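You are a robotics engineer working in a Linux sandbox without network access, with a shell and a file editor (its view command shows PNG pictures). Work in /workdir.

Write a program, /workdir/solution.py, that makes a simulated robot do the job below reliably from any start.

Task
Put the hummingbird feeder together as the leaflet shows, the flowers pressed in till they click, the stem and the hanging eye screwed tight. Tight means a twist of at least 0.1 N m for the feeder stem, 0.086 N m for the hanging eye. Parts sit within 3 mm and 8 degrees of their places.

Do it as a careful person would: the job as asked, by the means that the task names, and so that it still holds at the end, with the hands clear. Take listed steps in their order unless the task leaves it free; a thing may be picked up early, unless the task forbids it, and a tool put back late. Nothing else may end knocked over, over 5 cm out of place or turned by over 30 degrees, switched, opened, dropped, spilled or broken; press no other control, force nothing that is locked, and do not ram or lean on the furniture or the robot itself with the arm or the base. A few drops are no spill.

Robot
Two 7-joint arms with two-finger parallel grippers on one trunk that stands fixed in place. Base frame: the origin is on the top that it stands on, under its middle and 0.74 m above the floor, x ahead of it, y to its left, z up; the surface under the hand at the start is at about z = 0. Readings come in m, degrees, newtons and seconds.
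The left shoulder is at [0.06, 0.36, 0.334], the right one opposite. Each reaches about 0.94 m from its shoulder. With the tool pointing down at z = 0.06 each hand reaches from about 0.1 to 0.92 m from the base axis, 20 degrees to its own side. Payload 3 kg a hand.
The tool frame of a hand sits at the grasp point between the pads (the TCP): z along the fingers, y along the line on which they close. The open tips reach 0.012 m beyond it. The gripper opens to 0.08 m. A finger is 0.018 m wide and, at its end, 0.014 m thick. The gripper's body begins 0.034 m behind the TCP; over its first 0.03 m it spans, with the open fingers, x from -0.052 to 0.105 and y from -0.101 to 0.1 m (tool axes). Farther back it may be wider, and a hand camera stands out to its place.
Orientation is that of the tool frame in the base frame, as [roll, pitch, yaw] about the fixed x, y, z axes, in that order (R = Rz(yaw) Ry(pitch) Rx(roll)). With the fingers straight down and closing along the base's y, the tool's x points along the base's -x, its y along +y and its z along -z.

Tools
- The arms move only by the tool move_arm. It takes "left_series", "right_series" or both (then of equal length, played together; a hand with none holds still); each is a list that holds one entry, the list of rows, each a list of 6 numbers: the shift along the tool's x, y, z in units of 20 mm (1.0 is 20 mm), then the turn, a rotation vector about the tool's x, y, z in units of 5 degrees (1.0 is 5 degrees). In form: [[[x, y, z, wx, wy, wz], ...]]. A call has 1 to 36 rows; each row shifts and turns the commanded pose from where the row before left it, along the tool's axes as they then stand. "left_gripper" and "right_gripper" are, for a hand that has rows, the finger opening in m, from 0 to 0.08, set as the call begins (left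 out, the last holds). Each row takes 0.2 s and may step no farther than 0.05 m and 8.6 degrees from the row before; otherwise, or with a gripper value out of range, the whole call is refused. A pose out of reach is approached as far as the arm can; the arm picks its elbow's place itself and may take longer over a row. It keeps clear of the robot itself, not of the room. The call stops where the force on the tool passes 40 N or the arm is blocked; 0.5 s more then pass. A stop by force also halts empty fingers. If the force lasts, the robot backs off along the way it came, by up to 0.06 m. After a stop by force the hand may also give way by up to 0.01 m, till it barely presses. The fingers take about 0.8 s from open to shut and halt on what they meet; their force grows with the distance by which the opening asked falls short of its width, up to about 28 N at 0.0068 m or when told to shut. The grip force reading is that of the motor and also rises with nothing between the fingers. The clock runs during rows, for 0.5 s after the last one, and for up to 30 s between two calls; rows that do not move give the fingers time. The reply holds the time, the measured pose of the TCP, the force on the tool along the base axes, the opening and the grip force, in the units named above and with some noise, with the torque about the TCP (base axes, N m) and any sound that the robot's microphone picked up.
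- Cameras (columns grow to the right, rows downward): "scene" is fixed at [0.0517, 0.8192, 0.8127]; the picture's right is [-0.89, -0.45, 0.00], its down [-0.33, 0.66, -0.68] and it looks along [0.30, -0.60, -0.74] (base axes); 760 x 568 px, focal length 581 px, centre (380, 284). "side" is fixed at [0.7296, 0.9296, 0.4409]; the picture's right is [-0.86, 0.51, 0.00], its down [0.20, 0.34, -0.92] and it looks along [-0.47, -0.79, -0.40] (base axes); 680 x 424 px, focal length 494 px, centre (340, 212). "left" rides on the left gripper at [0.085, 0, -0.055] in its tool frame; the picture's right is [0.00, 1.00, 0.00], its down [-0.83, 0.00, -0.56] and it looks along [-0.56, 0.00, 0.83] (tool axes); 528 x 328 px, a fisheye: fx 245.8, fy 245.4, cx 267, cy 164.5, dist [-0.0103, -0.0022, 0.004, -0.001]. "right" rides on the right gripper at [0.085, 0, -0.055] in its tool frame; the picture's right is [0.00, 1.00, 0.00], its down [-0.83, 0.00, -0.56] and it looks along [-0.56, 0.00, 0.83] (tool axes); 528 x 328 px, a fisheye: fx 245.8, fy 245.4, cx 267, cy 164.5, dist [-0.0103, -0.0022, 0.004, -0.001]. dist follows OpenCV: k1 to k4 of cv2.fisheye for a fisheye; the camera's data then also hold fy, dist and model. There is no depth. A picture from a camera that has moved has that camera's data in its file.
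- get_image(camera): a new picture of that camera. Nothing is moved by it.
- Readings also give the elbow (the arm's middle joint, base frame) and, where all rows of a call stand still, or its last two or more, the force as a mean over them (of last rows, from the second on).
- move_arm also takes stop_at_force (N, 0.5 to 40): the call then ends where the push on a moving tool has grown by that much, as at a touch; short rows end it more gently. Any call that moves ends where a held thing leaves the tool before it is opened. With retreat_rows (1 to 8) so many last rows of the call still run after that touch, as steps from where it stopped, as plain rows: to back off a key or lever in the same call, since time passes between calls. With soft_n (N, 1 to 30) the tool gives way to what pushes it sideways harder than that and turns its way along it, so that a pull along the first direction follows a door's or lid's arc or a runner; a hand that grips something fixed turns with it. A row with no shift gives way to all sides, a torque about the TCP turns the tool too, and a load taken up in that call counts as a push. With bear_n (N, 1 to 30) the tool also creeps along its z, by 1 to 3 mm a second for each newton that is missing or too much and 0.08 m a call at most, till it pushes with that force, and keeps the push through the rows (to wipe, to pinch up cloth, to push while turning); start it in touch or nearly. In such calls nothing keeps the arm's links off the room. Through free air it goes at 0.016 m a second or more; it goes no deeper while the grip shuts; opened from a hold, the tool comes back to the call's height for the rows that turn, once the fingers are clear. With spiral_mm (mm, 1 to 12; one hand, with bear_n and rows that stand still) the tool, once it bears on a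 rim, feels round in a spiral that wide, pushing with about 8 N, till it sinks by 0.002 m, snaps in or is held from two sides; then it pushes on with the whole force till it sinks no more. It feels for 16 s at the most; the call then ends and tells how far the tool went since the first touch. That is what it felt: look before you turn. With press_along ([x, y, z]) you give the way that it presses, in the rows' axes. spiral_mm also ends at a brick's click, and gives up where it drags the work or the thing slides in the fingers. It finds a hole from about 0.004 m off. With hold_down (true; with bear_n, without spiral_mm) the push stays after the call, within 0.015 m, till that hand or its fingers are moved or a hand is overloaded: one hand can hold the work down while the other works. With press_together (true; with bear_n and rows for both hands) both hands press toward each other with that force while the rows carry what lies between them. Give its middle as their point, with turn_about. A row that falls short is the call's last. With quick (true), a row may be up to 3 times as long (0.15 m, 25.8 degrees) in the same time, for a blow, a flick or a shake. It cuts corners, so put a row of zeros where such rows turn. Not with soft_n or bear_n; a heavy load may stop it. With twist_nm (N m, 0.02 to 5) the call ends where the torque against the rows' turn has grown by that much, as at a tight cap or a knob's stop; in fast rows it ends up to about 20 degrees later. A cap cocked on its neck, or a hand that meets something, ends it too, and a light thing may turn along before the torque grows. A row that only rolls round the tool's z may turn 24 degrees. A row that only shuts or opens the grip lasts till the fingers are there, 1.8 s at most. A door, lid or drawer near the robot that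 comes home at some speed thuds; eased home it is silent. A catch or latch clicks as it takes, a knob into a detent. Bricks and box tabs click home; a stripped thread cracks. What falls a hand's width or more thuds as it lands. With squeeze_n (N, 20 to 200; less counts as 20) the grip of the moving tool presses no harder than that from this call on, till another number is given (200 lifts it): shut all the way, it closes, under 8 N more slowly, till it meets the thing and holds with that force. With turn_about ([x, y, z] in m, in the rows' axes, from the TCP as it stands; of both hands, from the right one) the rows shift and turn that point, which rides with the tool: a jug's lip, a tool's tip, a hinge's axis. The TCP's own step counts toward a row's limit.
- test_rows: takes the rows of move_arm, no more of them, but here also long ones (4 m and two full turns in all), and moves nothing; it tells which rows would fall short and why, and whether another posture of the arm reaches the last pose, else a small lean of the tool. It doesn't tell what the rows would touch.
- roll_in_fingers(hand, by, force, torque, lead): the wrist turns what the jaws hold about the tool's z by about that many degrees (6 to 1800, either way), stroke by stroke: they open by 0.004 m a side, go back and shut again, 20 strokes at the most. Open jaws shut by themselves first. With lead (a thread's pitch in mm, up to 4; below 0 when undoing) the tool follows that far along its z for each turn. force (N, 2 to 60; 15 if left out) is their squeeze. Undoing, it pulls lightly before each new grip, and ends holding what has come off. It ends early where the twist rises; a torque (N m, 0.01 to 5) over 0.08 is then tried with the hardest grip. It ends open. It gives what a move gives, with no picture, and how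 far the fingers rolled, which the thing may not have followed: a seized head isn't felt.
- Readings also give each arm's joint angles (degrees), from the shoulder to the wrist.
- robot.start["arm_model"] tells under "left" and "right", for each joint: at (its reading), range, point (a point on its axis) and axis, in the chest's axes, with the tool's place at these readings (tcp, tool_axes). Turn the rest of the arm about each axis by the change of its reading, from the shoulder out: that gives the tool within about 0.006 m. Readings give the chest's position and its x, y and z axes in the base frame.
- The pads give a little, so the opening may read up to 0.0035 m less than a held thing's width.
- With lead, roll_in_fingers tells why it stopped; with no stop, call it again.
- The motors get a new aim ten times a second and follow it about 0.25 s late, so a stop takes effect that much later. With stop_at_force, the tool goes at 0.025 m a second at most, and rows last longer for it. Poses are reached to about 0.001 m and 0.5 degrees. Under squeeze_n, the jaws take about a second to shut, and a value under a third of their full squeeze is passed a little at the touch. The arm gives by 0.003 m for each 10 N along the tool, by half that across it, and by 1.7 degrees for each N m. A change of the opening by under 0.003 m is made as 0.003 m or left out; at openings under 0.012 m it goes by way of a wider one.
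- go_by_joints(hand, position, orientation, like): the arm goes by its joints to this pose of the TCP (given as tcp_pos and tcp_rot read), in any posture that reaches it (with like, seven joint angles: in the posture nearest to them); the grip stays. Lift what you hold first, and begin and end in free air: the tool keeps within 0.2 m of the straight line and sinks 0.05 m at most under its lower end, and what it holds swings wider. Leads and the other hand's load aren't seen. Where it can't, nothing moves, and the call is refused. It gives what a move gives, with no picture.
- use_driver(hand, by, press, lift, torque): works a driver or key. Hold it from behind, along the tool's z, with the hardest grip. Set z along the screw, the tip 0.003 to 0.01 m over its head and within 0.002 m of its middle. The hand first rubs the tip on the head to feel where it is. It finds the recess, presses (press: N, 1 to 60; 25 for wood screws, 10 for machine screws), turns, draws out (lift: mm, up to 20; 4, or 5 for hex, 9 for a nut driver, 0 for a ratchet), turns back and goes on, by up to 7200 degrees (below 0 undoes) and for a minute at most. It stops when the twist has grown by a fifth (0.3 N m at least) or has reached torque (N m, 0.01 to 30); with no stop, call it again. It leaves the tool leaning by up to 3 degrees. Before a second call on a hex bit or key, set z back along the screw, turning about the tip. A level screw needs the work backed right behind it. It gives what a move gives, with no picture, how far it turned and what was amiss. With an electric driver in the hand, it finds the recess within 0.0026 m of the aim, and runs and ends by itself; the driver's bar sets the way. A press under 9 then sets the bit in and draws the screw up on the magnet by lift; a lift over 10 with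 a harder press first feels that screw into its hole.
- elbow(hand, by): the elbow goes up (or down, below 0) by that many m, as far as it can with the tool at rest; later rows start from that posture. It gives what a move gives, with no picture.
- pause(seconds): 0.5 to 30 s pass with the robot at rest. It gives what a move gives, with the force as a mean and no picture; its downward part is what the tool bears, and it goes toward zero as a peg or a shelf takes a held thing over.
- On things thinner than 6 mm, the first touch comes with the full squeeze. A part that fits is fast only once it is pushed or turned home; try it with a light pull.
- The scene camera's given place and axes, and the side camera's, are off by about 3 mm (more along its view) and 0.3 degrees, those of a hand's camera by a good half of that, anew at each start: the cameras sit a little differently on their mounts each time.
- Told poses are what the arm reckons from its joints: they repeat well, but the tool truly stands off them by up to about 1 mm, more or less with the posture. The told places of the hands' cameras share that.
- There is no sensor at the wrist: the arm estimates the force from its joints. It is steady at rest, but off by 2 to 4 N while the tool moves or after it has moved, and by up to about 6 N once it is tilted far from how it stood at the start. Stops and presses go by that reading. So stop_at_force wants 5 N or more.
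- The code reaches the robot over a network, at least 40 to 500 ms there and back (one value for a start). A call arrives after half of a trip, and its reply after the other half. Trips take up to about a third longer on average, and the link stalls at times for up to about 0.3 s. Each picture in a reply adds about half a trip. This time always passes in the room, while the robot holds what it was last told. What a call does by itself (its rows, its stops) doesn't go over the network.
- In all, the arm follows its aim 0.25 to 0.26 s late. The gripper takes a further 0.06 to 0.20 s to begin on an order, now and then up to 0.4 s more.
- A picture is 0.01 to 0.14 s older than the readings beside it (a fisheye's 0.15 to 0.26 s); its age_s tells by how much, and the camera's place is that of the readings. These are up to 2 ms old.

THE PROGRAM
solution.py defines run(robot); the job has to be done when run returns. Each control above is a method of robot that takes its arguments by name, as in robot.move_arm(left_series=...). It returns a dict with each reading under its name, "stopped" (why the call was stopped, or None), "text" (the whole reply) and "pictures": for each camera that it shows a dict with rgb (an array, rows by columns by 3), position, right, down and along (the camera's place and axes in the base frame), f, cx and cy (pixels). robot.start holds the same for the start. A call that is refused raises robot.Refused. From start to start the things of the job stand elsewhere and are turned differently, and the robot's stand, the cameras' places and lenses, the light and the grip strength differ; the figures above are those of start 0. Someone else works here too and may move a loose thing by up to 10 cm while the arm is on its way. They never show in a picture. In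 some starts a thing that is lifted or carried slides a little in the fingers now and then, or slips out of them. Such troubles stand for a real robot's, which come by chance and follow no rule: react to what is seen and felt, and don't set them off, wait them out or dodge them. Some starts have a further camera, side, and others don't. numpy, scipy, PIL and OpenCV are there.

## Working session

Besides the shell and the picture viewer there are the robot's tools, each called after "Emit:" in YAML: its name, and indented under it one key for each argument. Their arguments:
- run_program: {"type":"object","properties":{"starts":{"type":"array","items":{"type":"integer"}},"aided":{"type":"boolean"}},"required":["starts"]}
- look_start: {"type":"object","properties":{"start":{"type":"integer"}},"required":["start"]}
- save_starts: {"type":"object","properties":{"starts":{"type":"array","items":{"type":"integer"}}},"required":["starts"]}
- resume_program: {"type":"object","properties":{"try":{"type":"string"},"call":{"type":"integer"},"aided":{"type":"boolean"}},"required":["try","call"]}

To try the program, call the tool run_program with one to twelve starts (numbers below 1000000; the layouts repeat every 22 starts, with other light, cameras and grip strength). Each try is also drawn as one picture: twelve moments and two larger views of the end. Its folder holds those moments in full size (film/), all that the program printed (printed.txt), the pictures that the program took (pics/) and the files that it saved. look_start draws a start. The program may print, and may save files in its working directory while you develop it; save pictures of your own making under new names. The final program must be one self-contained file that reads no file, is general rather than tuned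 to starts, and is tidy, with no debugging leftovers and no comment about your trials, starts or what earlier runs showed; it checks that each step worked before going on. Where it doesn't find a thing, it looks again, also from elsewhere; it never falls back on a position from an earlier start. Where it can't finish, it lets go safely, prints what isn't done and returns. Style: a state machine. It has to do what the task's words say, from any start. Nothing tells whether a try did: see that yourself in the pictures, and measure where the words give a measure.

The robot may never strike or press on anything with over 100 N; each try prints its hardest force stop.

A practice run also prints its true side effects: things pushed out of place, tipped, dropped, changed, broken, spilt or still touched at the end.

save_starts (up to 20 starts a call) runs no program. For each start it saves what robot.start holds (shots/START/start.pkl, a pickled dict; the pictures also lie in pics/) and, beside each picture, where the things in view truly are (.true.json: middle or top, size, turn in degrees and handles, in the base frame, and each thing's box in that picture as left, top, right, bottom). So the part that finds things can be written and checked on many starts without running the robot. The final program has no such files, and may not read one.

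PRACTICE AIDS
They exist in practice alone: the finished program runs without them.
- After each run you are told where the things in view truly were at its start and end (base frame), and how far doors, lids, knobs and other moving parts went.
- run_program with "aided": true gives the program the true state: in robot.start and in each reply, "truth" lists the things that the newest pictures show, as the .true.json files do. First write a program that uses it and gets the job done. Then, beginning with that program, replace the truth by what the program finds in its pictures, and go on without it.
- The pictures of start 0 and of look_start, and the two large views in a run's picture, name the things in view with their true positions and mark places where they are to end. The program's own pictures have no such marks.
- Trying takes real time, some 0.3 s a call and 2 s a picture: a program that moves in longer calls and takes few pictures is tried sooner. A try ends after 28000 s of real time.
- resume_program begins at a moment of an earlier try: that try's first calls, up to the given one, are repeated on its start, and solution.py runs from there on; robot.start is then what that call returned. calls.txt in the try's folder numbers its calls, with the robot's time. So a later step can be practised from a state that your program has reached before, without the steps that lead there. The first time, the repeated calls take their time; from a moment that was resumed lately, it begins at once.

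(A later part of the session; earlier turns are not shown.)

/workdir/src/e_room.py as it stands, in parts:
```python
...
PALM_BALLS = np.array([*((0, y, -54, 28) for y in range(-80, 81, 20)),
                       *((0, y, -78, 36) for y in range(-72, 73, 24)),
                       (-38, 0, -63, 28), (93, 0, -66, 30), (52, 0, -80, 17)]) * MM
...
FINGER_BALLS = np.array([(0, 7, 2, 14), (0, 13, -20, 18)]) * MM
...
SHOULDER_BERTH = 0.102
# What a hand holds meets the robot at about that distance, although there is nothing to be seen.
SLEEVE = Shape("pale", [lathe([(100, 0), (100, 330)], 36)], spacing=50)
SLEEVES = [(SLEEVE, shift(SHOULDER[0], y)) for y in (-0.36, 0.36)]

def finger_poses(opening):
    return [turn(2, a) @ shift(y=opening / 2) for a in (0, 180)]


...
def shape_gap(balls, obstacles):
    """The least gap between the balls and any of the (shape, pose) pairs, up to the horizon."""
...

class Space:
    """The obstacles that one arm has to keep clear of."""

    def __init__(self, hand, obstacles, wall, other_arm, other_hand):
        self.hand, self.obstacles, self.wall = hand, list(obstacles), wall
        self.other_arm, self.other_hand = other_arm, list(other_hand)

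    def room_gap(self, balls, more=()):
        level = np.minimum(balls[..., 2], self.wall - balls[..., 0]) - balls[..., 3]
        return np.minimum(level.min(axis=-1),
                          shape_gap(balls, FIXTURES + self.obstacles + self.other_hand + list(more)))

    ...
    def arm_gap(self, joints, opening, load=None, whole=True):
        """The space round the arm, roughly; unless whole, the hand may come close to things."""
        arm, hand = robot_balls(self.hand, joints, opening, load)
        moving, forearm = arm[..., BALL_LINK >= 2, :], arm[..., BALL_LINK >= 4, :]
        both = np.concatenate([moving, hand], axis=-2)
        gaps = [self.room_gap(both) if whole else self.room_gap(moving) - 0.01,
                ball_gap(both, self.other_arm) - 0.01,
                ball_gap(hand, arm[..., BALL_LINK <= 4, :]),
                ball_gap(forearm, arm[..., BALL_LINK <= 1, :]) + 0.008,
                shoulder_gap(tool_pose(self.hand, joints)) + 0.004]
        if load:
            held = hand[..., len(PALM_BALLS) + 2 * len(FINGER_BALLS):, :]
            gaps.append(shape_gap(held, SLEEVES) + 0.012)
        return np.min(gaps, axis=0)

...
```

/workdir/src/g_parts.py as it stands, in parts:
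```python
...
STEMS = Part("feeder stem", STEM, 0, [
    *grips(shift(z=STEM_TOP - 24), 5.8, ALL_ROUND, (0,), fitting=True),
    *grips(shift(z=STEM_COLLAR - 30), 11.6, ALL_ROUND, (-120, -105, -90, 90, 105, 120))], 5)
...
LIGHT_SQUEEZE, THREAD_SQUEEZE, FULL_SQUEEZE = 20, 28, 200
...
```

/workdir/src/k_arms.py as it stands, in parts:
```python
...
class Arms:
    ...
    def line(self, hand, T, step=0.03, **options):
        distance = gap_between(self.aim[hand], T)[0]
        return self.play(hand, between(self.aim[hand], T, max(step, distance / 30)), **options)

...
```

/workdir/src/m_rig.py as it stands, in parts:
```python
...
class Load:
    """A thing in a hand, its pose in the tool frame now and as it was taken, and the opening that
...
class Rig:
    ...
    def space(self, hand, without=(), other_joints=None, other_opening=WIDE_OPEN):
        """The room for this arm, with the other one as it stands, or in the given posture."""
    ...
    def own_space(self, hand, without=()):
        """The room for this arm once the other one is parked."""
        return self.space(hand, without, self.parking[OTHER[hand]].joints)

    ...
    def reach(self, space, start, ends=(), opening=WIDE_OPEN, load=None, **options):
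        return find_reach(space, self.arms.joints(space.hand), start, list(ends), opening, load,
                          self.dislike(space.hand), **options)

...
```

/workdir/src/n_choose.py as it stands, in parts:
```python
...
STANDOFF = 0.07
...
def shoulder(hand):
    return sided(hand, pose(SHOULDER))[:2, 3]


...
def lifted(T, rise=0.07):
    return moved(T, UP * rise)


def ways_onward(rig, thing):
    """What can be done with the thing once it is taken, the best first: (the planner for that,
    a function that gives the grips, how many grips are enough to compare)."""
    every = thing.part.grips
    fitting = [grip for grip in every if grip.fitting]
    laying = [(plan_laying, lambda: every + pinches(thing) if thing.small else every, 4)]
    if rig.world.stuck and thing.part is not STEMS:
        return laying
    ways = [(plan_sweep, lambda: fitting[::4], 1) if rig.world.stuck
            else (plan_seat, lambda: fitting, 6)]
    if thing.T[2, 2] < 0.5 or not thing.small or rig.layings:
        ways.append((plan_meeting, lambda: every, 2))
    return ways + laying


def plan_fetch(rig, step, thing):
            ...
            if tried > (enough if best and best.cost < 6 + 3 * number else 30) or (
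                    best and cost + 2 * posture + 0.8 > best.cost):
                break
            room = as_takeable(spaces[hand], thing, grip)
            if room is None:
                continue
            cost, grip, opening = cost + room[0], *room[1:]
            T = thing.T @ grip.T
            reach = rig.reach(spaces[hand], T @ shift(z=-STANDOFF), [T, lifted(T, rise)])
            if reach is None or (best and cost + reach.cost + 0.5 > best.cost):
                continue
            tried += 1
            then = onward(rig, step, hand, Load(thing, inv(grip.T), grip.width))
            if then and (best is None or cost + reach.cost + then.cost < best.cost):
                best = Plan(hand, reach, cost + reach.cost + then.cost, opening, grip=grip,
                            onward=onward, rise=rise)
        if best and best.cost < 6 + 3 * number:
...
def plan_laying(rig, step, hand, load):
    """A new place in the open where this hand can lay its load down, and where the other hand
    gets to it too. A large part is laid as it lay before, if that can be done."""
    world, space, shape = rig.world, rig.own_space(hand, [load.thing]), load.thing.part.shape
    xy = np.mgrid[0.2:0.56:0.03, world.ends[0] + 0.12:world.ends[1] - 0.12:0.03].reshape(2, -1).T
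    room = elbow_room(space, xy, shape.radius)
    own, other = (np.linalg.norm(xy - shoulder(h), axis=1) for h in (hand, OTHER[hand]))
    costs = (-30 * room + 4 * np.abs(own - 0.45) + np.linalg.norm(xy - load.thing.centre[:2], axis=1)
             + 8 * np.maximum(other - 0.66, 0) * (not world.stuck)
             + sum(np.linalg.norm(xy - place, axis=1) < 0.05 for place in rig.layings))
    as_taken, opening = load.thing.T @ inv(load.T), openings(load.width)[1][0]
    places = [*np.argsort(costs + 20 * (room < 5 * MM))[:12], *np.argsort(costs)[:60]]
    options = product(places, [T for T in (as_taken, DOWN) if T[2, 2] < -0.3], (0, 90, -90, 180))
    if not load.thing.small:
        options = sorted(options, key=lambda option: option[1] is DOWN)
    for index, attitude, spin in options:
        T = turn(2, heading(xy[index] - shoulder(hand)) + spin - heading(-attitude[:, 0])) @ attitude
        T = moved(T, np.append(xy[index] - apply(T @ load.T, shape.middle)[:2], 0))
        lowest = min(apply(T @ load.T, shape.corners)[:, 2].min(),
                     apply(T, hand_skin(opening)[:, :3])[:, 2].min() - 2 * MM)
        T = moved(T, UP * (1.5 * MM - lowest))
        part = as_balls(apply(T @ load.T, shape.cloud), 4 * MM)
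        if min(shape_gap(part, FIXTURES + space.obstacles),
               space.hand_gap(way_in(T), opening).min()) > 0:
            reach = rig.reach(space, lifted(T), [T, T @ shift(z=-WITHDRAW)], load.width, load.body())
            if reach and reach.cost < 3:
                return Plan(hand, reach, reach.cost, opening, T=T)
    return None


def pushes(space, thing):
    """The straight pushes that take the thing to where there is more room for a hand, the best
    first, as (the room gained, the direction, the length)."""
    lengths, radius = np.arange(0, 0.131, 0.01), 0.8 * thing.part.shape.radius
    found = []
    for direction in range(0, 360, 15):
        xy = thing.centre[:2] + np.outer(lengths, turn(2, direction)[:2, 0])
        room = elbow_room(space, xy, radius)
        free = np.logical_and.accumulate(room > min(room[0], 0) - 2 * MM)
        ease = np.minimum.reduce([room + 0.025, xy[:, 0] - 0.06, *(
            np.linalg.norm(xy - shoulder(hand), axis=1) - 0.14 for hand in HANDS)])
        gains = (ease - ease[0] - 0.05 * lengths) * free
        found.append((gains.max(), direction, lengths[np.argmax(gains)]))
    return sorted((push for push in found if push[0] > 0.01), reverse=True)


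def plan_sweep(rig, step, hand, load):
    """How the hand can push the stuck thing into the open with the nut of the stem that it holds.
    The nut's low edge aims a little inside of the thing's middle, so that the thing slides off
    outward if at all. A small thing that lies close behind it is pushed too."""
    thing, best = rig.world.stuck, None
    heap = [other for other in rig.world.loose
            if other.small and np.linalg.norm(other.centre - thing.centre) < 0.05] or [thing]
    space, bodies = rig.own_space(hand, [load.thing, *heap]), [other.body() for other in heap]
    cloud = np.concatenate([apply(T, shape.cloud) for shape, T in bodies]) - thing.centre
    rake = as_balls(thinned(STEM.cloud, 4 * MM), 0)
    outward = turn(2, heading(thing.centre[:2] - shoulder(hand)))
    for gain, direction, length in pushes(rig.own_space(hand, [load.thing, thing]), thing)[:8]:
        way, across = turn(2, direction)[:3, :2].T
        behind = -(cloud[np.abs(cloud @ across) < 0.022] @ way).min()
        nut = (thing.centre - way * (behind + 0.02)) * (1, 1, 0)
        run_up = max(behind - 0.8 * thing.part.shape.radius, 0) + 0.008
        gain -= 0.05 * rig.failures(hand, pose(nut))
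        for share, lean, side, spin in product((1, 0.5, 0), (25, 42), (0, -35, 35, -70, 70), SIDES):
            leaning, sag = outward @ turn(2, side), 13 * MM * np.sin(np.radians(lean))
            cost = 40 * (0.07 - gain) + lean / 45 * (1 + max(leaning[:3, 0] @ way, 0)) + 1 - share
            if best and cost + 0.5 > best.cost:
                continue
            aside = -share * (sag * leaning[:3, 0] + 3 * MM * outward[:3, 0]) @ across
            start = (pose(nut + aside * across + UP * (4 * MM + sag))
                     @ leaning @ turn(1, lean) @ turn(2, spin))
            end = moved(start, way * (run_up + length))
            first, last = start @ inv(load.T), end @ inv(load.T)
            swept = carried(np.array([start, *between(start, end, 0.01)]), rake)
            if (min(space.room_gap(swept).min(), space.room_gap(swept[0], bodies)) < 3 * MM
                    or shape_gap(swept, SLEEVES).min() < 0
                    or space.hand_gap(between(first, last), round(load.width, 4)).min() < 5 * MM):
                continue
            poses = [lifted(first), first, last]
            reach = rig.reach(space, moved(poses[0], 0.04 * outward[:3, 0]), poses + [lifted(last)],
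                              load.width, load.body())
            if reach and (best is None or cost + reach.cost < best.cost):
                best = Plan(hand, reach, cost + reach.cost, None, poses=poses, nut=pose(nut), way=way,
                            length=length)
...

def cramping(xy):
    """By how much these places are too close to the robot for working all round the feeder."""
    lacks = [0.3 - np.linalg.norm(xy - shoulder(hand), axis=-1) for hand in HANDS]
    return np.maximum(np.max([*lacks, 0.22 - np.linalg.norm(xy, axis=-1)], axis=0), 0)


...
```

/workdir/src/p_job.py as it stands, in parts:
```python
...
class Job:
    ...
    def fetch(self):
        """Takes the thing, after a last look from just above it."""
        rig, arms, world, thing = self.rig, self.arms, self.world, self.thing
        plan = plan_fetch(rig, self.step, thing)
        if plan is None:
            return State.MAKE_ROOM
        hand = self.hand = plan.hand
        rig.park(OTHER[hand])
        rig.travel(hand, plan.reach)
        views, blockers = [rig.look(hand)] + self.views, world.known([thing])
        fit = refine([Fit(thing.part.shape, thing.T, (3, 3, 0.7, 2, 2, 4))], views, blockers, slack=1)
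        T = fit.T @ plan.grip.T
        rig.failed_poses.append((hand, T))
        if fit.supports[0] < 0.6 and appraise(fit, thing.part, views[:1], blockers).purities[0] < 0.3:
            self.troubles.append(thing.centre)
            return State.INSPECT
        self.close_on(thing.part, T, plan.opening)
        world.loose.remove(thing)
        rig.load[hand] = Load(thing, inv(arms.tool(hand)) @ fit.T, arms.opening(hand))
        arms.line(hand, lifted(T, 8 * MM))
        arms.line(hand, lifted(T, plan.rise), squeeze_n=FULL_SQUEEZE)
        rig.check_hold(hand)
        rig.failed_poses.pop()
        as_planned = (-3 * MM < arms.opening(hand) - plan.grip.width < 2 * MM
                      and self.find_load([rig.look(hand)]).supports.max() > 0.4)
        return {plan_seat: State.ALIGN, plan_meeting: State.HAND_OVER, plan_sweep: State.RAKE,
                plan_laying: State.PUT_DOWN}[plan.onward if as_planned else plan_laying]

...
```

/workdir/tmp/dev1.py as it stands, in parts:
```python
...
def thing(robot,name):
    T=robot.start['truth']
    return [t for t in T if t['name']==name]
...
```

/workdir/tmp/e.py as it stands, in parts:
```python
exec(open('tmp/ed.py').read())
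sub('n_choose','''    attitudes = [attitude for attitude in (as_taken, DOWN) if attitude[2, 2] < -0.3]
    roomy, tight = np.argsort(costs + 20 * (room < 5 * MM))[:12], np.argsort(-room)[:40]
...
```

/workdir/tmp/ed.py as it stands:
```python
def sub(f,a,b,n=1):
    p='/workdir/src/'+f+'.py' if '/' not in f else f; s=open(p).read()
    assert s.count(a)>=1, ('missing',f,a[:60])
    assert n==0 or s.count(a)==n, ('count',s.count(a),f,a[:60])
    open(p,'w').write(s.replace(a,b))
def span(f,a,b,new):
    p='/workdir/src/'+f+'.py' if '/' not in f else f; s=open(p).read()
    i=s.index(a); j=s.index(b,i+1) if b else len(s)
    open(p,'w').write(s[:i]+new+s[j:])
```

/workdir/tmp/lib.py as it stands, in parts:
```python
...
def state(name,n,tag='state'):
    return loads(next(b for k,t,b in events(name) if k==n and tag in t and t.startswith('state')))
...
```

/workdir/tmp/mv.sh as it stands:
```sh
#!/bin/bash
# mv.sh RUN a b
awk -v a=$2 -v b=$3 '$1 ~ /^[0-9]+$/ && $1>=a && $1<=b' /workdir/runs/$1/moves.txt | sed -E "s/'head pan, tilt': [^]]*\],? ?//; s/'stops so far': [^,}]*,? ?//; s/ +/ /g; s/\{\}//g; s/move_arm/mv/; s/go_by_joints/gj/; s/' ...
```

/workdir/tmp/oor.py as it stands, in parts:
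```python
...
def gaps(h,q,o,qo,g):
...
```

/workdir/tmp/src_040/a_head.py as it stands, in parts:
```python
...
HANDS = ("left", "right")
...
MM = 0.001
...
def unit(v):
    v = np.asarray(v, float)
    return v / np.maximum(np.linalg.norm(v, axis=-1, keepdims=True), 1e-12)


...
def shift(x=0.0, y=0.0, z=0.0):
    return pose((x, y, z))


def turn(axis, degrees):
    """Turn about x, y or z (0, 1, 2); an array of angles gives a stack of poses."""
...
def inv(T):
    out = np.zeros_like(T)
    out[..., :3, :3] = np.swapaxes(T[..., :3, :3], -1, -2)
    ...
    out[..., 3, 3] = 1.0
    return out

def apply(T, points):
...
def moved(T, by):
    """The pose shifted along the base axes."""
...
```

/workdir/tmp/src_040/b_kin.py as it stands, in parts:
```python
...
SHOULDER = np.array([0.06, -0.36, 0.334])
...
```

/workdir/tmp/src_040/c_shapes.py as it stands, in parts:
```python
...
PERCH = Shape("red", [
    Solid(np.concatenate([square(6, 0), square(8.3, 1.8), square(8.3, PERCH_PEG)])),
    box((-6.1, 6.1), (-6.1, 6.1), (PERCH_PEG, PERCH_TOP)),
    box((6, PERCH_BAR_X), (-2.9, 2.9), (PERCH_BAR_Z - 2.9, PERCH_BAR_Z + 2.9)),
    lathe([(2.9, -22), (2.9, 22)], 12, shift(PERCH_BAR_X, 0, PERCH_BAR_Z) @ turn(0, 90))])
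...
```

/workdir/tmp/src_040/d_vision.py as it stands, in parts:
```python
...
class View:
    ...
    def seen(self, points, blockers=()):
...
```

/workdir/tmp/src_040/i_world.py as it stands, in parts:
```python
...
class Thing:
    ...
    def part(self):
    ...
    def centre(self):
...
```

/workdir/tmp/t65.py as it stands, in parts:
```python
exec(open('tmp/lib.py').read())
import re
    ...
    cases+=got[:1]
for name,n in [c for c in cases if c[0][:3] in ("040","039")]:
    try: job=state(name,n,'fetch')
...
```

```bash
cd /workdir; export OMP_NUM_THREADS=1 OPENBLAS_NUM_THREADS=1; python - <<'E'
exec(open('tmp/ed.py').read())
span('e_room','''# What a hand holds meets''','''

def finger_poses''','''# What a hand holds meets the arm this far from those axes, although there is nothing to be seen.
SLEEVE = 0.1
''')
sub('e_room','''class Space:''','''def sleeve_gap(balls):
    """How much nearer to a shoulder's axis the middles of these balls can come."""
    return np.hypot(balls[..., 0] - SHOULDER[0],
                    np.abs(balls[..., 1]) + SHOULDER[1]).min(axis=-1) - SLEEVE


class Space:''')
sub('e_room','''            held = hand[..., len(PALM_BALLS) + 2 * len(FINGER_BALLS):, :]
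            gaps.append(shape_gap(held, SLEEVES) + 0.012)
''','''            gaps.append(sleeve_gap(hand[..., len(PALM_BALLS) + 2 * len(FINGER_BALLS):, :]) + 0.004)
''')
sub('n_choose','shape_gap(swept, SLEEVES).min() < 0','sleeve_gap(swept).min() < 0')
sub('n_choose','''def ways_onward(''','''def way_up(thing, T, rise):
    """The tool poses that lift the thing: first just off the table, and aslant if it lies so close
    to a shoulder that it would catch on the arm."""
    outward = min((thing.centre[:2] - shoulder(hand) for hand in HANDS), key=np.linalg.norm)
    lack = max(4 * MM - sleeve_gap(apply(thing.T, thing.part.shape.cloud)), 0)
    clear = moved(T, np.append(lack * unit(outward), 0))
    return [lifted(clear, 8 * MM + lack), lifted(clear, rise)]


def ways_onward(''')
sub('n_choose','''T @ shift(z=-STANDOFF), [T, lifted(T, rise)])''','''T @ shift(z=-STANDOFF), [T, *way_up(thing, T, rise)])''')
sub('p_job','''        arms.line(hand, lifted(T, 8 * MM))
        arms.line(hand, lifted(T, plan.rise), squeeze_n=FULL_SQUEEZE)
''','''        low, high = way_up(thing, T, plan.rise)
        arms.line(hand, low)
        arms.line(hand, high, squeeze_n=FULL_SQUEEZE)
''')
E
cat > tmp/t71.py <<'E'
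exec(open('tmp/lib.py').read())
job=state('043_start364',242,'fetch'); rig=job.rig; w=job.world; thing=w.stuck
print(thing.centre,[(t.part.name,t.centre.round(3)) for t in w.loose])
P=pushes(rig.own_space('right',[job.thing,thing]),thing); print([(round(a,3),b,c) for a,b,c in P])
c=apply(thing.T,PERCH.cloud); print('inner',sleeve_gap(c))
import inspect as I
src=open('src/n_choose.py').read(); src=src[src.index('def plan_sweep'):src.index('def cramping')]
src=src.replace("            if (min(space.room_gap","            ST.append((direction,share,lean,side,space.room_gap(swept).min()>3*MM,space.room_gap(swept[0], bodies)>3*MM,round(1000*sleeve_gap(swept).min())))\n            if (min(space.room_gap").replace("            if reach and","            RE.append((direction,share,lean,side,spin,reach and reach.cost))\n            if reach and")
exec(src); ST=[];RE=[]
g=[g for g in STEMS.grips if g.fitting][0]
print(plan_sweep(rig,job.step,'right',Load(job.thing,inv(g.T),g.width)))
for d in sorted({s[0] for s in ST}):
    S=[s for s in ST if s[0]==d]; print(d,len(S),sum(s[4] for s in S),sum(s[5] for s in S),max(s[6] for s in S),max([s[6] for s in S if s[4] and s[5]],default=None))
print(RE[:40])
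E
python tmp/t71.py; for n in 364 342; do ls -d runs/*start$n; done; grep -n "RAKE" runs/040_start342/log.txt
```

```text
[ 0.12 -0.46  0.01] [('feeder cover', array([ 0.21, -0.01,  0.01])), ('rain guard', array([0.45, 0.  , 0.04])), ('perch', array([ 0.12, -0.46,  0.01])), ('feeding flower', array([ 0.36, -0.11,  0.01])), ('feeding flower', array([ 0.5 , -0.46,  0.01])), ('feeding flower', array([ 0.17, -0.64,  0.01])), ('feeding flower', array([0.42, 0.17, 0.01])), ('feeding flower', array([ 0.22, -0.55,  0.01])), ('bead', array([0.31, 0.17, 0.01])), ('bead', array([0.47, 0.23, 0.01])), ('feeder stem', array([ 0.56, -0.61,  0.04]))]
[(np.float64(0.066), 300, np.float64(0.07)), (np.float64(0.065), 270, np.float64(0.08)), (np.float64(0.065), 285, np.float64(0.07)), (np.float64(0.063), 315, np.float64(0.07)), (np.float64(0.059), 330, np.float64(0.07)), (np.float64(0.057), 345, np.float64(0.08)), (np.float64(0.056), 255, np.float64(0.08)), (np.float64(0.05), 0, np.float64(0.08)), (np.float64(0.043), 15, np.float64(0.09)), (np.float64(0.042), 240, np.float64(0.07)), (np.float64(0.038), 30, np.float64(0.11)), (np.float64(0.028), 225, np.float64(0.07)), (np.float64(0.027), 45, np.float64(0.13)), (np.float64(0.016), 210, np.float64(0.07))]
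inner -0.013583879705200988
None
0 120 120 120 -6 -6
255 120 36 36 -18 -18
270 120 0 0 -30 None
285 120 0 0 -39 None
300 120 0 0 -43 None
315 120 0 0 -40 None
330 120 0 0 -30 None
345 120 8 8 -18 -18
[]
runs/043_start364
runs/040_start342
100:[158 236s] FETCH -> RAKE right cpu 8
105:[168 259s] RAKE -> PUT_DOWN  cpu 5
148:[311 482s] FETCH -> RAKE right cpu 6
153:[321 503s] RAKE -> PUT_DOWN  cpu 3
```

```bash
cd /workdir; export OMP_NUM_THREADS=1 OPENBLAS_NUM_THREADS=1; python - <<'E'
exec(open('tmp/ed.py').read())
sub('n_choose','''    """The straight pushes that take the thing to where there is more room for a hand, the best
    first, as (the room gained, the direction, the length)."""''','''    """The straight pushes that take the thing to where there is more room for a hand, and leave
    room behind it, the best first, as (the room gained, the direction, the length)."""''')
sub('n_choose','''        xy = thing.centre[:2] + np.outer(lengths, turn(2, direction)[:2, 0])
''','''        way = turn(2, direction)[:2, 0]
        if sleeve_gap(thing.centre[:2] - np.outer(lengths[:5], way)) < 5 * MM:
            continue
        xy = thing.centre[:2] + np.outer(lengths, way)
''')
E
python tmp/t71.py | cut -c1-400 | tail -12; sed -i 's/for name,n in \[c for c in cases if c\[0\]\[:3\] in ("040","039")\]:/for name,n in [("043_start364",242),("043_start364",153),("043_start364",613),("040_start342",301),("039_start318",331),("040_start330",574),("036_start313",186)]:/' tmp/t65.py; grep -n "INSPECT -> FETCH ('feeder stem" runs/040_start342/log.txt; python tmp/t65.py
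```

```text
[ 0.12 -0.46  0.01] [('feeder cover', array([ 0.21, -0.01,  0.01])), ('rain guard', array([0.45, 0.  , 0.04])), ('perch', array([ 0.12, -0.46,  0.01])), ('feeding flower', array([ 0.36, -0.11,  0.01])), ('feeding flower', array([ 0.5 , -0.46,  0.01])), ('feeding flower', array([ 0.17, -0.64,  0.01])), ('feeding flower', array([0.42, 0.17, 0.01])), ('feeding flower', array([ 0.22, -0.55,  0.01])), 
[(np.float64(0.043), 15, np.float64(0.09)), (np.float64(0.038), 30, np.float64(0.11)), (np.float64(0.028), 225, np.float64(0.07)), (np.float64(0.027), 45, np.float64(0.13)), (np.float64(0.016), 210, np.float64(0.07))]
inner -0.013583879705200988
<__main__.Plan object at 0x7f4cf555a060>
15 112 112 105 3 3
30 84 84 84 5 5
45 44 44 44 -2 -2
210 12 12 12 -1 -1
225 44 44 44 -3 -3
[(15, 0, 25, 0, 0, None), (15, 0, 25, 0, 90, None), (15, 0, 25, 0, 180, None), (15, 0, 25, 0, 270, None), (15, 0, 25, -35, 0, None), (15, 0, 25, -35, 90, None), (15, 0, 25, -35, 180, None), (15, 0, 25, -35, 270, None), (15, 0, 25, 35, 0, None), (15, 0, 25, 35, 90, None), (15, 0, 25, 35, 180, None), (15, 0, 25, 35, 270, None), (15, 0, 25, -70, 0, None), (15, 0, 25, -70, 90, None), (15, 0, 25, -70, 
96:[149 217s] INSPECT -> FETCH ('feeder stem', array([ 0.41, -0.47,  0.05]), 'tilt 0') cpu 2
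144:[302 464s] INSPECT -> FETCH ('feeder stem', array([ 0.56, -0.61,  0.04]), 'tilt 0') cpu 2
442:[701 1055s] INSPECT -> FETCH ('feeder stem', array([ 0.56, -0.61,  0.04]), 'tilt 0') cpu 1
043_start364 242 perch [ 0.12 -0.46  0.01] d 117 plan_sweep ('right', 'dir 90', np.float64(0.11), 'd goal 160', 'lean 42', 'nut d 117', np.float64(3.45)) 5.8s
043_start364 242 perch [ 0.12 -0.46  0.01] d 117 plan_sweep ('right', 'dir -90', np.float64(0.07), 'd goal 137', 'lean 42', 'nut d 121', np.float64(4.4)) 8.8s
043_start364 153 perch [ 0.18 -0.38  0.01] d 125 plan_sweep ('right', 'dir -82', np.float64(0.11), 'd goal 177', 'lean 42', 'nut d 114', np.float64(2.84)) 7.4s
043_start364 153 perch [ 0.18 -0.38  0.01] d 125 plan_sweep ('right', 'dir 98', np.float64(0.13), 'd goal 168', 'lean 42', 'nut d 130', np.float64(3.06)) 11.7s
043_start364 613 perch [ 0.12 -0.46  0.01] d 117 plan_sweep ('right', 'dir 90', np.float64(0.11), 'd goal 161', 'lean 42', 'nut d 118', np.float64(3.73)) 7.3s
043_start364 613 perch [ 0.12 -0.46  0.01] d 117 plan_sweep ('right', 'dir -90', np.float64(0.07), 'd goal 137', 'lean 42', 'nut d 122', np.float64(4.52)) 20.0s
040_start342 301 load 
039_start318 331 perch [ 0.17 -0.39  0.01] d 115 plan_sweep ('right', 'dir -77', np.float64(0.13), 'd goal 192', 'lean 42', 'nut d 115', np.float64(2.89)) 3.5s
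039_start318 331 perch [ 0.17 -0.39  0.01] d 115 plan_sweep ('right', 'dir -92', np.float64(0.13), 'd goal 171', 'lean 42', 'nut d 131', np.float64(3.43)) 4.8s
040_start330 574 feeding flower [ 0.17 -0.32  0.01] d 116 plan_sweep ('right', 'dir -82', np.float64(0.13), 'd goal 186', 'lean 42', 'nut d 117', np.float64(3.09)) 8.8s
040_start330 574 feeding flower [ 0.17 -0.32  0.01] d 116 plan_sweep ('right', 'dir 83', np.float64(0.13), 'd goal 184', 'lean 42', 'nut d 117', np.float64(3.11)) 8.8s
036_start313 186 perch [ 0.24 -0.37  0.01] d 179 plan_sweep ('right', 'dir -28', np.float64(0.03), 'd goal 206', 'lean 42', 'nut d 138', np.float64(4.29)) 21.5s
036_start313 186 perch [ 0.24 -0.37  0.01] d 179 plan_sweep ('right', 'dir -28', np.float64(0.03), 'd goal 206', 'lean 42', 'nut d 138', np.float64(6.29)) 34.9s
```

```bash
cd /workdir; export OMP_NUM_THREADS=1 OPENBLAS_NUM_THREADS=1; sed -i 's/gain -= 0.05 \* rig.failures/gain -= 0.015 * rig.failures/' src/n_choose.py; grep -A14 "^\[45[0-9] " runs/043_start371/log.txt | cut -c1-260 | head -16; grep -n "held thing" runs/043_start371/moves.txt runs/043_start356/moves.txt | cut -c1-230;  grep -A8 "^\[49[0-9] " runs/043_start365/log.txt | cut -c1-260 | head -10; grep -A8 "^\[10[0-9] " runs/043_start362/log.txt | cut -c1-260 | head -10; python tmp/t64.py 043_start371:458 043_start365:495 043_start362:101 2>&1 | tail -3; cat tmp/t64.py
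```

```text
[453 656s] INSPECT -> FETCH ('feeding flower', array([ 0.47, -0.24,  0.01]), 'tilt 0') cpu 2
[458 669s]   fit | FLOWER d[ 0.67  1.46 -0.1 ] r[-0.53 -0.02  0.11] sup[0.92 0.97 0.84] n[109 114 103]
[461 675s] FETCH SETBACK the fingers missed the feeding flower 
[465 681s] RECOVER -> SURVEY  cpu 0
[488 712s]   survey [(' guard', 510, 315), ('r stem', 405, -206), ('flower', 496, -334), ('flower', 197, -262), ('flower', 397, 487), ('bead', 312, 482), ('bead', 386, 207)]
[488 712s] SURVEY -> CHOOSE  cpu 6
[488 712s] CHOOSE -> INSPECT  cpu 0
[498 738s] INSPECT -> FETCH ('feeding flower', array([ 0.2 , -0.26,  0.01]), 'tilt 0') cpu 3
[501 743s]   fit | FLOWER d[-0.19  0.44 -0.1 ] r[ 2.02 -0.61  0.02] sup[0.93 0.94 0.83] n[108 109 103]
[508 750s]   fit | FLOWER d[ 0.77  0.14 -0.05] r[-0.07 -0.05  7.65] sup[0.47] n[34]
[508 750s]   fit | FLOWER d[0.84 0.47 0.44] r[-5.34  3.74  1.03] sup[0.51] n[37]
[508 750s]   fit | FLOWER d[-1.01 -2.06  3.08] r[ 4.17 -2.54 -0.71] sup[0.47] n[31]
[508 750s]   fit | FLOWER d[ 1.64  2.2  -2.38] r[-0.83  1.06 -0.86] sup[0.53] n[41]
[508 750s]   fit | FLOWER d[ 2.6   3.14 -1.5 ] r[-0.05  0.59  1.61] sup[0.51] n[32]
[508 750s]   fit | FLOWER d[ 1.99  1.86 -0.68] r[-4.96  3.34  4.07] sup[0.51] n[37]
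[508 750s]   fit | FLOWER d[1.44 1.98 0.35] r[-9.88  7.03  0.36] sup[0.47] n[36]
runs/043_start371/moves.txt:186:182 move_arm right {'squeeze_n': 20, 'right_gripper': 0.0} [ 190.3 -434.9   24. ] F [-0.8 -0.4  2.2] M [-0.17 -0.44  0.05] gap 12.9 8.7 stopped in row 1 (right hand): the held thing left the tool; t
runs/043_start356/moves.txt:44:47 move_arm left {'stop_at_force': 8} [466.3 118.8  26.8] F [-1.   0.7  1.2] M [-0.11  0.04 -0.06] gap 13.0 27.1 stopped in row 1 (left hand): the held thing left the tool; the comman {'stopped in ro
[492 690s] INSPECT -> FETCH ('feeding flower', array([0.47, 0.06, 0.01]), 'tilt 121') cpu 1
[495 703s]   fit | FLOWER d[-0.19  0.19  0.29] r[ 1.02 -0.47 -0.38] sup[0.81 0.9  0.59] n[ 91 105 103]
[498 707s] FETCH SETBACK the fingers missed the feeding flower 
[502 712s] RECOVER -> SURVEY  cpu 0
[527 745s]   survey [(' guard', 451, 241), ('r stem', 432, -241), ('flower', 572, 267), ('flower', 456, 31), ('flower', 383, -53), ('bead', 631, 365), ('bead', 342, 517)]
[527 745s] SURVEY -> CHOOSE  cpu 6
[527 745s] CHOOSE -> INSPECT  cpu 0
[533 759s] INSPECT -> FETCH ('feeding flower', array([0.46, 0.03, 0.01]), 'tilt 123') cpu 1
[539 779s]   fit | FLOWER d[-0.57 -1.09  0.71] r[-1.37  0.07 -0.25] sup[0.44 0.83 0.84] n[ 79  96 105]
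[546 787s]   fit | FLOWER d[0.25 0.94 0.08] r[-0.21 -0.57  1.23] sup[0.55] n[66]
[101 173s]   fit | PERCH d[-0.06 -0.78  0.04] r[-0.    0.54  0.24] sup[0.92 0.93 0.9 ] n[163 181 168]
[104 179s] FETCH SETBACK the fingers missed the perch 
[108 186s] RECOVER -> SURVEY  cpu 0
[134 226s]   survey [(' cover', 164, 111), (' guard', 542, 146), ('r stem', 446, -371), ('perch', 198, -453), ('perch', 252, -556), ('perch', 204, -641), ('flower', 520, -109), ('flower', 432, -102), ('flower', 195, -369), ('flower', 265, -267), ('flower', 477
[134 226s] SURVEY -> CHOOSE  cpu 6
[134 226s] CHOOSE -> INSPECT  cpu 0
[141 247s] INSPECT -> FETCH ('perch', array([ 0.25, -0.56,  0.01]), 'tilt 35') cpu 2
[145 259s]   fit | PERCH d[-0.23 -0.24  0.45] r[-0.26 -0.15 -0.31] sup[0.91 0.89 0.93] n[178 165 186]
[152 269s]   fit | PERCH d[-0.13  0.46 -0.35] r[-0.34 -0.27  0.1 ] sup[0.86] n[152]
[152 269s]   fit | PERCH d[-0.14  0.39 -0.62] r[-0.44 -0.17  0.06] sup[0.87] n[153]
exec(open('tmp/lib.py').read())
ims=[]
for a in sys.argv[1:]:
    name,n=a.split(':'); n=int(n)
    fits,views,bl=loads([b for k,t,b in events(name) if t=='fit' and k==n][-1])
    f=fits[-1]
    for v in views[:2]:
        half=1.15*min(f.shape.radius,0.11)*246/np.linalg.norm(v.eye-apply(f.T,f.shape.middle))
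        ims.append(overlay(v,f.shape,f.T,380,half,blockers=list(bl)+[(o.shape,o.T) for o in fits if o is not f],text=a))
grid(ims,4)
```

```bash
cd /workdir; export OMP_NUM_THREADS=1 OPENBLAS_NUM_THREADS=1; grep -E "^\[(61[0-9]|62[0-9]|63[0-9]|64[0-9]|65[0-9]|66[0-9]) " runs/043_start354/log.txt | cut -c1-230 | head -40; grep -E "SETBACK" runs/043_start365/log.txt | cut -c1-200; grep -n "def follow_feeder" -A32 src/i_world.py;  python tmp/t64.py 043_start354:626 043_start354:631 043_start365:906
```

```text
[614 879s]   fit | GUARD d[-0.6   0.06 -0.25] r[-0.14 -0.08  0.43] sup[0.97 0.97 0.97] n[112 112 112]
[621 888s]   fit | GUARD d[0.09 0.07 0.04] r[ 0.63 -0.19  0.57] sup[0.81] n[59]
[621 888s]   fit | GUARD d[ 0.22  0.02 -0.02] r[ 0.24 -1.09  0.44] sup[0.78] n[57]
[621 888s] FETCH -> ALIGN left cpu 0
[626 896s]   fit | GUARD d[ 0.1  -0.01  0.04] r[ 0.39 -0.33  0.45] sup[0.7] n[51]
[626 896s]   fit | GUARD d[-0.07  0.1   0.14] r[0.82 0.58 0.2 ] sup[0.78] n[83]
[626 896s]   fit | GUARD d[ 0.01 -0.01  0.02] r[-0.1  -0.1  -0.01] sup[0.79] n[83] | STEM d[0. 0. 0.] r[0. 0. 0.] sup[0.] n[0]
[626 896s]   fit | COVER_AND_PERCHES d[  8.81 -11.    -0.01] r[-0.   -0.   -0.13] sup[0.05] n[26]
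[626 896s]   fit | COVER_AND_PERCHES d[  8.77 -11.04  -0.01] r[-0.   -0.    0.33] sup[0.05] n[26]
[626 896s]   fit | COVER_AND_PERCHES d[  8.77 -11.04  -0.01] r[-0.   -0.    0.48] sup[0.05] n[26]
[626 896s]   fit | COVER_AND_PERCHES d[  8.81 -11.    -0.01] r[-0.   -0.   -0.13] sup[0.05] n[26]
[626 896s]   fit | COVER_AND_PERCHES d[  8.77 -11.04  -0.01] r[-0.   -0.    0.33] sup[0.05] n[26]
[626 896s]   fit | COVER_AND_PERCHES d[  8.77 -11.04  -0.01] r[-0.   -0.    0.48] sup[0.05] n[26]
[626 896s]   fit | COVER_AND_PERCHES d[  8.72 -11.08  -0.01] r[-0.   -0.    0.68] sup[0.05] n[26]
[626 896s]   fit | COVER_AND_PERCHES d[  8.72 -11.09  -0.01] r[-0.   -0.    0.84] sup[0.05] n[26]
[626 896s]   fit | COVER_AND_PERCHES d[  8.81 -11.01  -0.01] r[-0.   -0.    0.89] sup[0.05] n[26]
[626 896s]   fit | COVER_AND_PERCHES d[  8.86 -10.97  -0.01] r[-0.   -0.    0.81] sup[0.06] n[26]
[626 896s]   fit | COVER_AND_PERCHES d[  8.78 -11.01  -0.01] r[-0.   -0.    0.96] sup[0.05] n[26]
[626 896s]   fit | COVER_AND_PERCHES d[  8.56 -11.24  -0.01] r[-0.  -0.  -0.9] sup[0.05] n[26]
[626 896s]   fit | COVER_AND_PERCHES d[  8.71 -11.09  -0.01] r[-0.   -0.   -0.08] sup[0.05] n[26]
[626 896s]   fit | COVER_AND_PERCHES d[  8.69 -11.13  -0.01] r[-0.   -0.   -1.03] sup[0.05] n[26]
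[626 896s]   fit | COVER_AND_PERCHES d[  8.82 -11.01  -0.01] r[-0.   -0.   -0.89] sup[0.05] n[26]
[626 896s]   fit | COVER_AND_PERCHES d[  8.82 -11.01  -0.01] r[-0.   -0.   -0.69] sup[0.05] n[26]
[626 896s]   fit | COVER_AND_PERCHES d[  8.71 -11.1   -0.01] r[-0.   -0.   -0.31] sup[0.06] n[25]
[626 896s]   fit | COVER_AND_PERCHES d[  8.75 -11.07  -0.01] r[-0.   -0.   -0.23] sup[0.06] n[26]
[626 896s] ALIGN SETBACK the feeder cannot be made out 
[627 899s] RECOVER -> CHOOSE  cpu 0
[627 899s] CHOOSE -> ALIGN  cpu 0
[631 905s]   fit | GUARD d[0.01 0.01 0.04] r[-0.03 -0.16  0.1 ] sup[0.78] n[83]
[631 905s]   fit | GUARD d[0.03 0.06 0.06] r[ 0.32 -0.23  0.34] sup[0.78] n[82]
[631 905s]   fit | GUARD d[0.01 0.01 0.04] r[-0.03 -0.16  0.1 ] sup[0.78] n[83] | STEM d[0. 0. 0.] r[0. 0. 0.] sup[0.] n[0]
[631 905s]   fit | COVER_AND_PERCHES d[ 12.38 -14.45  -0.01] r[-0.   -0.   -0.32] sup[0.05] n[26]
[631 905s]   fit | COVER_AND_PERCHES d[ 12.17 -14.65  -0.01] r[-0.   -0.   -1.01] sup[0.05] n[26]
[631 905s]   fit | COVER_AND_PERCHES d[ 12.28 -14.56  -0.01] r[-0. -0. -1.] sup[0.05] n[26]
[631 905s]   fit | COVER_AND_PERCHES d[ 12.38 -14.45  -0.01] r[-0.   -0.   -0.32] sup[0.05] n[26]
[631 905s]   fit | COVER_AND_PERCHES d[ 12.17 -14.65  -0.01] r[-0.   -0.   -1.01] sup[0.05] n[26]
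[631 905s]   fit | COVER_AND_PERCHES d[ 12.28 -14.56  -0.01] r[-0. -0. -1.] sup[0.05] n[26]
[631 905s]   fit | COVER_AND_PERCHES d[ 12.15 -14.67  -0.01] r[-0.   -0.   -0.63] sup[0.05] n[25]
[631 905s]   fit | COVER_AND_PERCHES d[ 12.23 -14.59  -0.01] r[-0.   -0.   -0.37] sup[0.05] n[25]
[631 905s]   fit | COVER_AND_PERCHES d[ 12.2  -14.62  -0.01] r[-0.   -0.   -0.16] sup[0.05] n[25]
[388 543s] PUT_DOWN SETBACK the feeding flower has left the fingers 
[498 707s] FETCH SETBACK the fingers missed the feeding flower 
[547 794s] HAND_OVER SETBACK the feeding flower has left the fingers 
[696 1015s] FETCH SETBACK the feeder stem has left the fingers 
[906 1286s] ALIGN SETBACK the feeder cannot be made out 
[941 1335s] INSPECT SETBACK the bead cannot be made out 
[1074 1518s] INSPECT SETBACK the hanging eye cannot be made out 
179:    def follow_feeder(self, views):
180-        """Corrects the pose of the feeder by its cover and perches; tells by how many degrees it
181-        has turned clockwise."""
182-        blockers = [body for body in self.known() if body[0] not in (BASIN, COVER, PERCH)]
183-        for spins in ((0, 6, 12), range(0, 90, 6)):
184-            fit = best_fit(COVER_AND_PERCHES, [self.basin @ turn(2, -a) for a in spins], views,
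185-                           blockers)
186-            if fit.support > 0.55:
187-                break
188-        if fit.support < 0.3:
189-            raise Setback("the feeder cannot be made out")
190-        D = self.feeder_motion(fit.T)
191-        self.move_feeder(D, apply(self.basin, COVER_AND_PERCHES.middle))
192-        return -heading(D[:, 0])
193-
194-    def lost_perches(self, views):
195-        """The seated perches that these views do not show in their sockets."""
196-        return [thing for thing in self.seated if thing.part is PERCHES and best_fit(
197-            PERCH, [thing.T], views, self.known([thing]), (2, 2, 1, 2, 2, 3)).support < 0.4]
198-
199-    def restock(self, views, middle=None, radius=0.13):
200-        """Lists the patches of colour that no known thing explains, all over the table or round
201-        a point, and strikes off the small things that are plainly gone."""
202-        region = {} if middle is None else dict(low=middle[:2] - radius - 0.04,
203-                                                high=middle[:2] + radius + 0.04)
204-
205-        def within(point):
206-            return middle is None or np.linalg.norm((point - middle)[:2]) < radius
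207-
208-        for thing in self.loose:
209-            thing.kinds = self.wanted(thing.kinds) or thing.kinds
210-        for colour, (kinds, size) in SMALL_PARTS.items():
211-            kinds = self.wanted(kinds)
```

View /workdir/tmp/v.png

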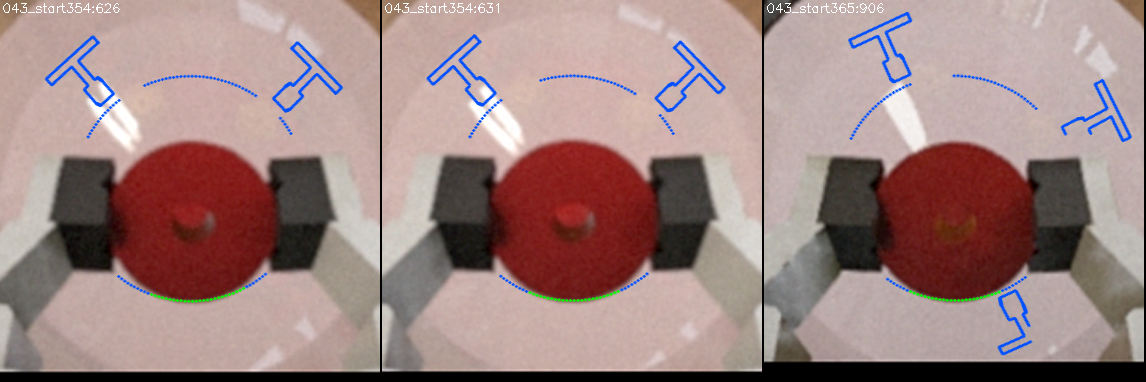

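```bash
cd /workdir; export OMP_NUM_THREADS=1 OPENBLAS_NUM_THREADS=1; grep -vE "  fit" runs/043_start354/log.txt | grep -E "^\[(62[0-9]|63[0-9]|64[0-9]|65[0-9]|66[0-9]|67[0-9]|68[0-9]) " | cut -c1-200 | head -30; tmp/mv.sh 043_start354 621 660 140; sed -n 115,160p src/f_plan.py; for d in runs/03[56]_* runs/040_* runs/043_*; do n=$(grep -c "ALIGN SETBACK the feeder cannot" $d/log.txt); [ $n != 0 ] && echo -n "${d:5}:$n "; done
```

```text
[621 888s] FETCH -> ALIGN left cpu 0
[626 896s] ALIGN SETBACK the feeder cannot be made out 
[627 899s] RECOVER -> CHOOSE  cpu 0
[627 899s] CHOOSE -> ALIGN  cpu 0
[631 905s] ALIGN SETBACK the feeder cannot be made out 
[632 908s] RECOVER -> SURVEY  cpu 0
[640 920s] SURVEY -> CHOOSE  cpu 1
[640 920s] CHOOSE -> ALIGN  cpu 0
[654 942s] ALIGN -> INSERT  cpu 2
[655 949s] INSERT -> RELEASE  cpu 0
[658 953s] RELEASE -> CHECK  cpu 0
[661 954s] CHECK -> CHOOSE  cpu 0
[661 954s] CHOOSE -> REVIEW  cpu 0
[670 968s] REVIEW -> CHOOSE  cpu 0
[670 968s] CHOOSE -> INSPECT  cpu 0
[676 979s] INSPECT -> FETCH ('bead', array([0.34, 0.37, 0.01]), 'tilt 0') cpu 1
[686 996s] FETCH -> ALIGN right cpu 2
622 gj left  [364.8 229.2 294.8] F [-3.7 -2.9 0.1] M [ 0.13 -0.63 -0.52] gap 29.5 26.7 
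623 gj left  [352.3 -5.2 290.4] F [-3.9 -0.9 0.2] M [-0.04 -0.42 -0.48] gap 29.5 26.4 
624 mv left  [352.5 -5.3 290.6] F [-3.9 -1.1 0.4] M [ 0.05 -0.45 -0.39] gap 29.5 26.7 
625 pause {seconds: 0.5} 
627 mv left  [352.3 -5.2 320.4] F [-3.8 -1.2 -0.3] M [ 0.08 -0.43 -0.42] gap 29.5 26.2 
628 gj left  [352.4 -5.2 291.3] F [-1.2 -2. 1. ] M [-0.03 -0.33 -0.3 ] gap 29.5 26.9 
629 mv left  [352.4 -5.2 291.3] F [-1.2 -1.9 0.9] M [-0.03 -0.32 -0.29] gap 29.5 26.6 
630 pause {seconds: 0.5} 
632 mv left  [351.7 -5. 321.7] F [-3. -1.7 -1.3] M [ 0.14 -0.28 -0.45] gap 29.5 26.6 
633 gj left  [473.2 305.5 354.9] F [-3.6 -1.4 -0.5] M [ 0.14 -0.49 -0.27] gap 29.5 26.0 
634 gj left  [347.1 579.5 370.3] F [-3. -0.5 0.2] M [-0.03 -0.56 -0.24] gap 29.5 26.3 
635 gj right  [558.3 -53.3 370.3] F [2.1 0.9 1.5] M [-0.07 0.18 0.15] gap 79.9 0.0 
636 pause {seconds: 0.5} 
638 gj right  [458.4 46.1 370.6] F [ 0.7 1.4 -0.3] M [-0.07 0.09 0.03] gap 79.9 0.1 
639 pause {seconds: 0.5} 
641 gj right  [ 522.2 -314.4 376.7] F [2.3 0. 1.1] M [-0.09 0.24 0.03] gap 79.9 0.0 
642 gj right  [ 346.6 -580.2 370. ] F [2.1 0. 2. ] M [-0.04 0.18 0.09] gap 79.9 0.1 
643 gj left  [474.1 305.3 341.8] F [-3.3 -2.3 0. ] M [ 0.09 -0.42 -0.24] gap 29.5 26.8 
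644 gj left  [353.5 -5.7 290.6] F [-2.6 -2. 0.1] M [ 0.02 -0.39 -0.38] gap 29.5 27.1 
645 gj right  [ 394.1 -243.4 303.5] F [ 1.6 -0.7 0.7] M [0.11 0.16 0.08] gap 79.9 0.0 
646 mv left  [353.4 -5.7 290.2] F [-2.7 -2.1 0.1] M [ 0.03 -0.4 -0.38] gap 29.5 26.9 
647 pause {seconds: 0.5} 
650 mv left  [353.4 -5.9 257.9] F [-3.9 -1.2 0.6] M [-0.12 -0.56 -0.38] gap 29.5 26.6 
651 pause {seconds: 0.5} 
654 mv left  [353.4 -6. 252.3] F [-4. -1. 0.6] M [-0.04 -0.47 -0.35] gap 29.5 27.3 
655 mv left {stop_at_force: 10} [353.3 -6.7 146.7] F [-2.1 -1.9 1.4] M [ 0.04 -0.48 -0.28] gap 29.5 26.2 stopped in row 31 (left hand): the 
656 mv left {left_gripper: 0.0387} [353.3 -6.7 146.6] F [-2. -2. 0.9] M [ 0.02 -0.47 -0.27] gap 38.5 0.0 
657 mv left  [376. -30.6 177. ] F [-4.1 -0.8 1.6] M [-0.12 -0.49 -0.45] gap 38.5 0.0 
658 mv left {left_gripper: 0.08} [375.8 -30.5 197.1] F [-2.9 -1. 0.1] M [ 0.03 -0.41 -0.41] gap 79.9 0.0 
659 pause {seconds: 0.5} 
    stray = np.linalg.norm(points - np.linspace(points[0], points[-1], 11), axis=1).max()
    if stray < 0.12 and min(points[0, 2], points[-1, 2]) - points[:, 2].min() < 0.03:
        return [goal]
    middle = (start + goal) / 2
    return short_legs(hand, start, middle) + short_legs(hand, middle, goal)


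def viewing_pose(point, distance, yaw, slant):
    """The tool pose whose camera sees the point from that far, on a line that leans from the
    vertical by slant and runs along yaw. The tool stays nearer to upright than that line."""
    off_centre = np.clip(0.5 * (slant - CAMERA_SLANT), -14, 14)
    R = turn(2, yaw) @ turn(1, CAMERA_SLANT + off_centre - slant) @ DOWN
    line = (turn(2, yaw) @ turn(1, -slant))[:3, 2]
    return moved(R, point + distance * line - apply(R, CAMERA_MOUNT[:3, 3]))


def likeness(eye, point, views):
    """A cost for looking at the point from nearly the same side as one of these views does."""
    return sum(0.05 * max(35 - angle(eye - point, view.eye - point), 0) for view in views)


def find_view(space, now, point, choices, screens, penalty=None, extra_cost=None):
    """A posture from which the camera sees the point past the screens (shape, pose). The choices
    are (distance, slant, cost); penalty rates the camera's place."""
    options = []
    for distance, slant, cost in choices:
        for yaw in range(0, 360, 20):
            T = viewing_pose(point, distance, yaw, slant)
            eye = apply(T, CAMERA_MOUNT[:3, 3])
            options.append((cost + (penalty(eye) if penalty else 0), T, eye))
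    best = None
    for cost, T, eye in sorted(options, key=lambda option: option[0]):
        if np.isinf(cost) or (best and cost + 0.3 > best.cost):
            break
        sight = as_balls(np.linspace(eye, point + 0.012 * unit(eye - point), 50), 0.0)
        clear = min(shape_gap(sight, FIXTURES + screens), ball_gap(sight, space.other_arm))
        if clear < 0 or space.room_gap(carried(T, PALM_BALLS)) < TRAVEL_GAP:
            continue
        cost += 60 * max(0.012 - clear, 0)
        reach = find_reach(space, now, T, [], WIDE_OPEN, None, extra_cost, least=0.015)
        if reach and (best is None or reach.cost + cost < best.cost):
            best = Reach(reach.joints, reach.cost + cost)
    return best
036_start310:1 043_start354:2 043_start365:1 
```

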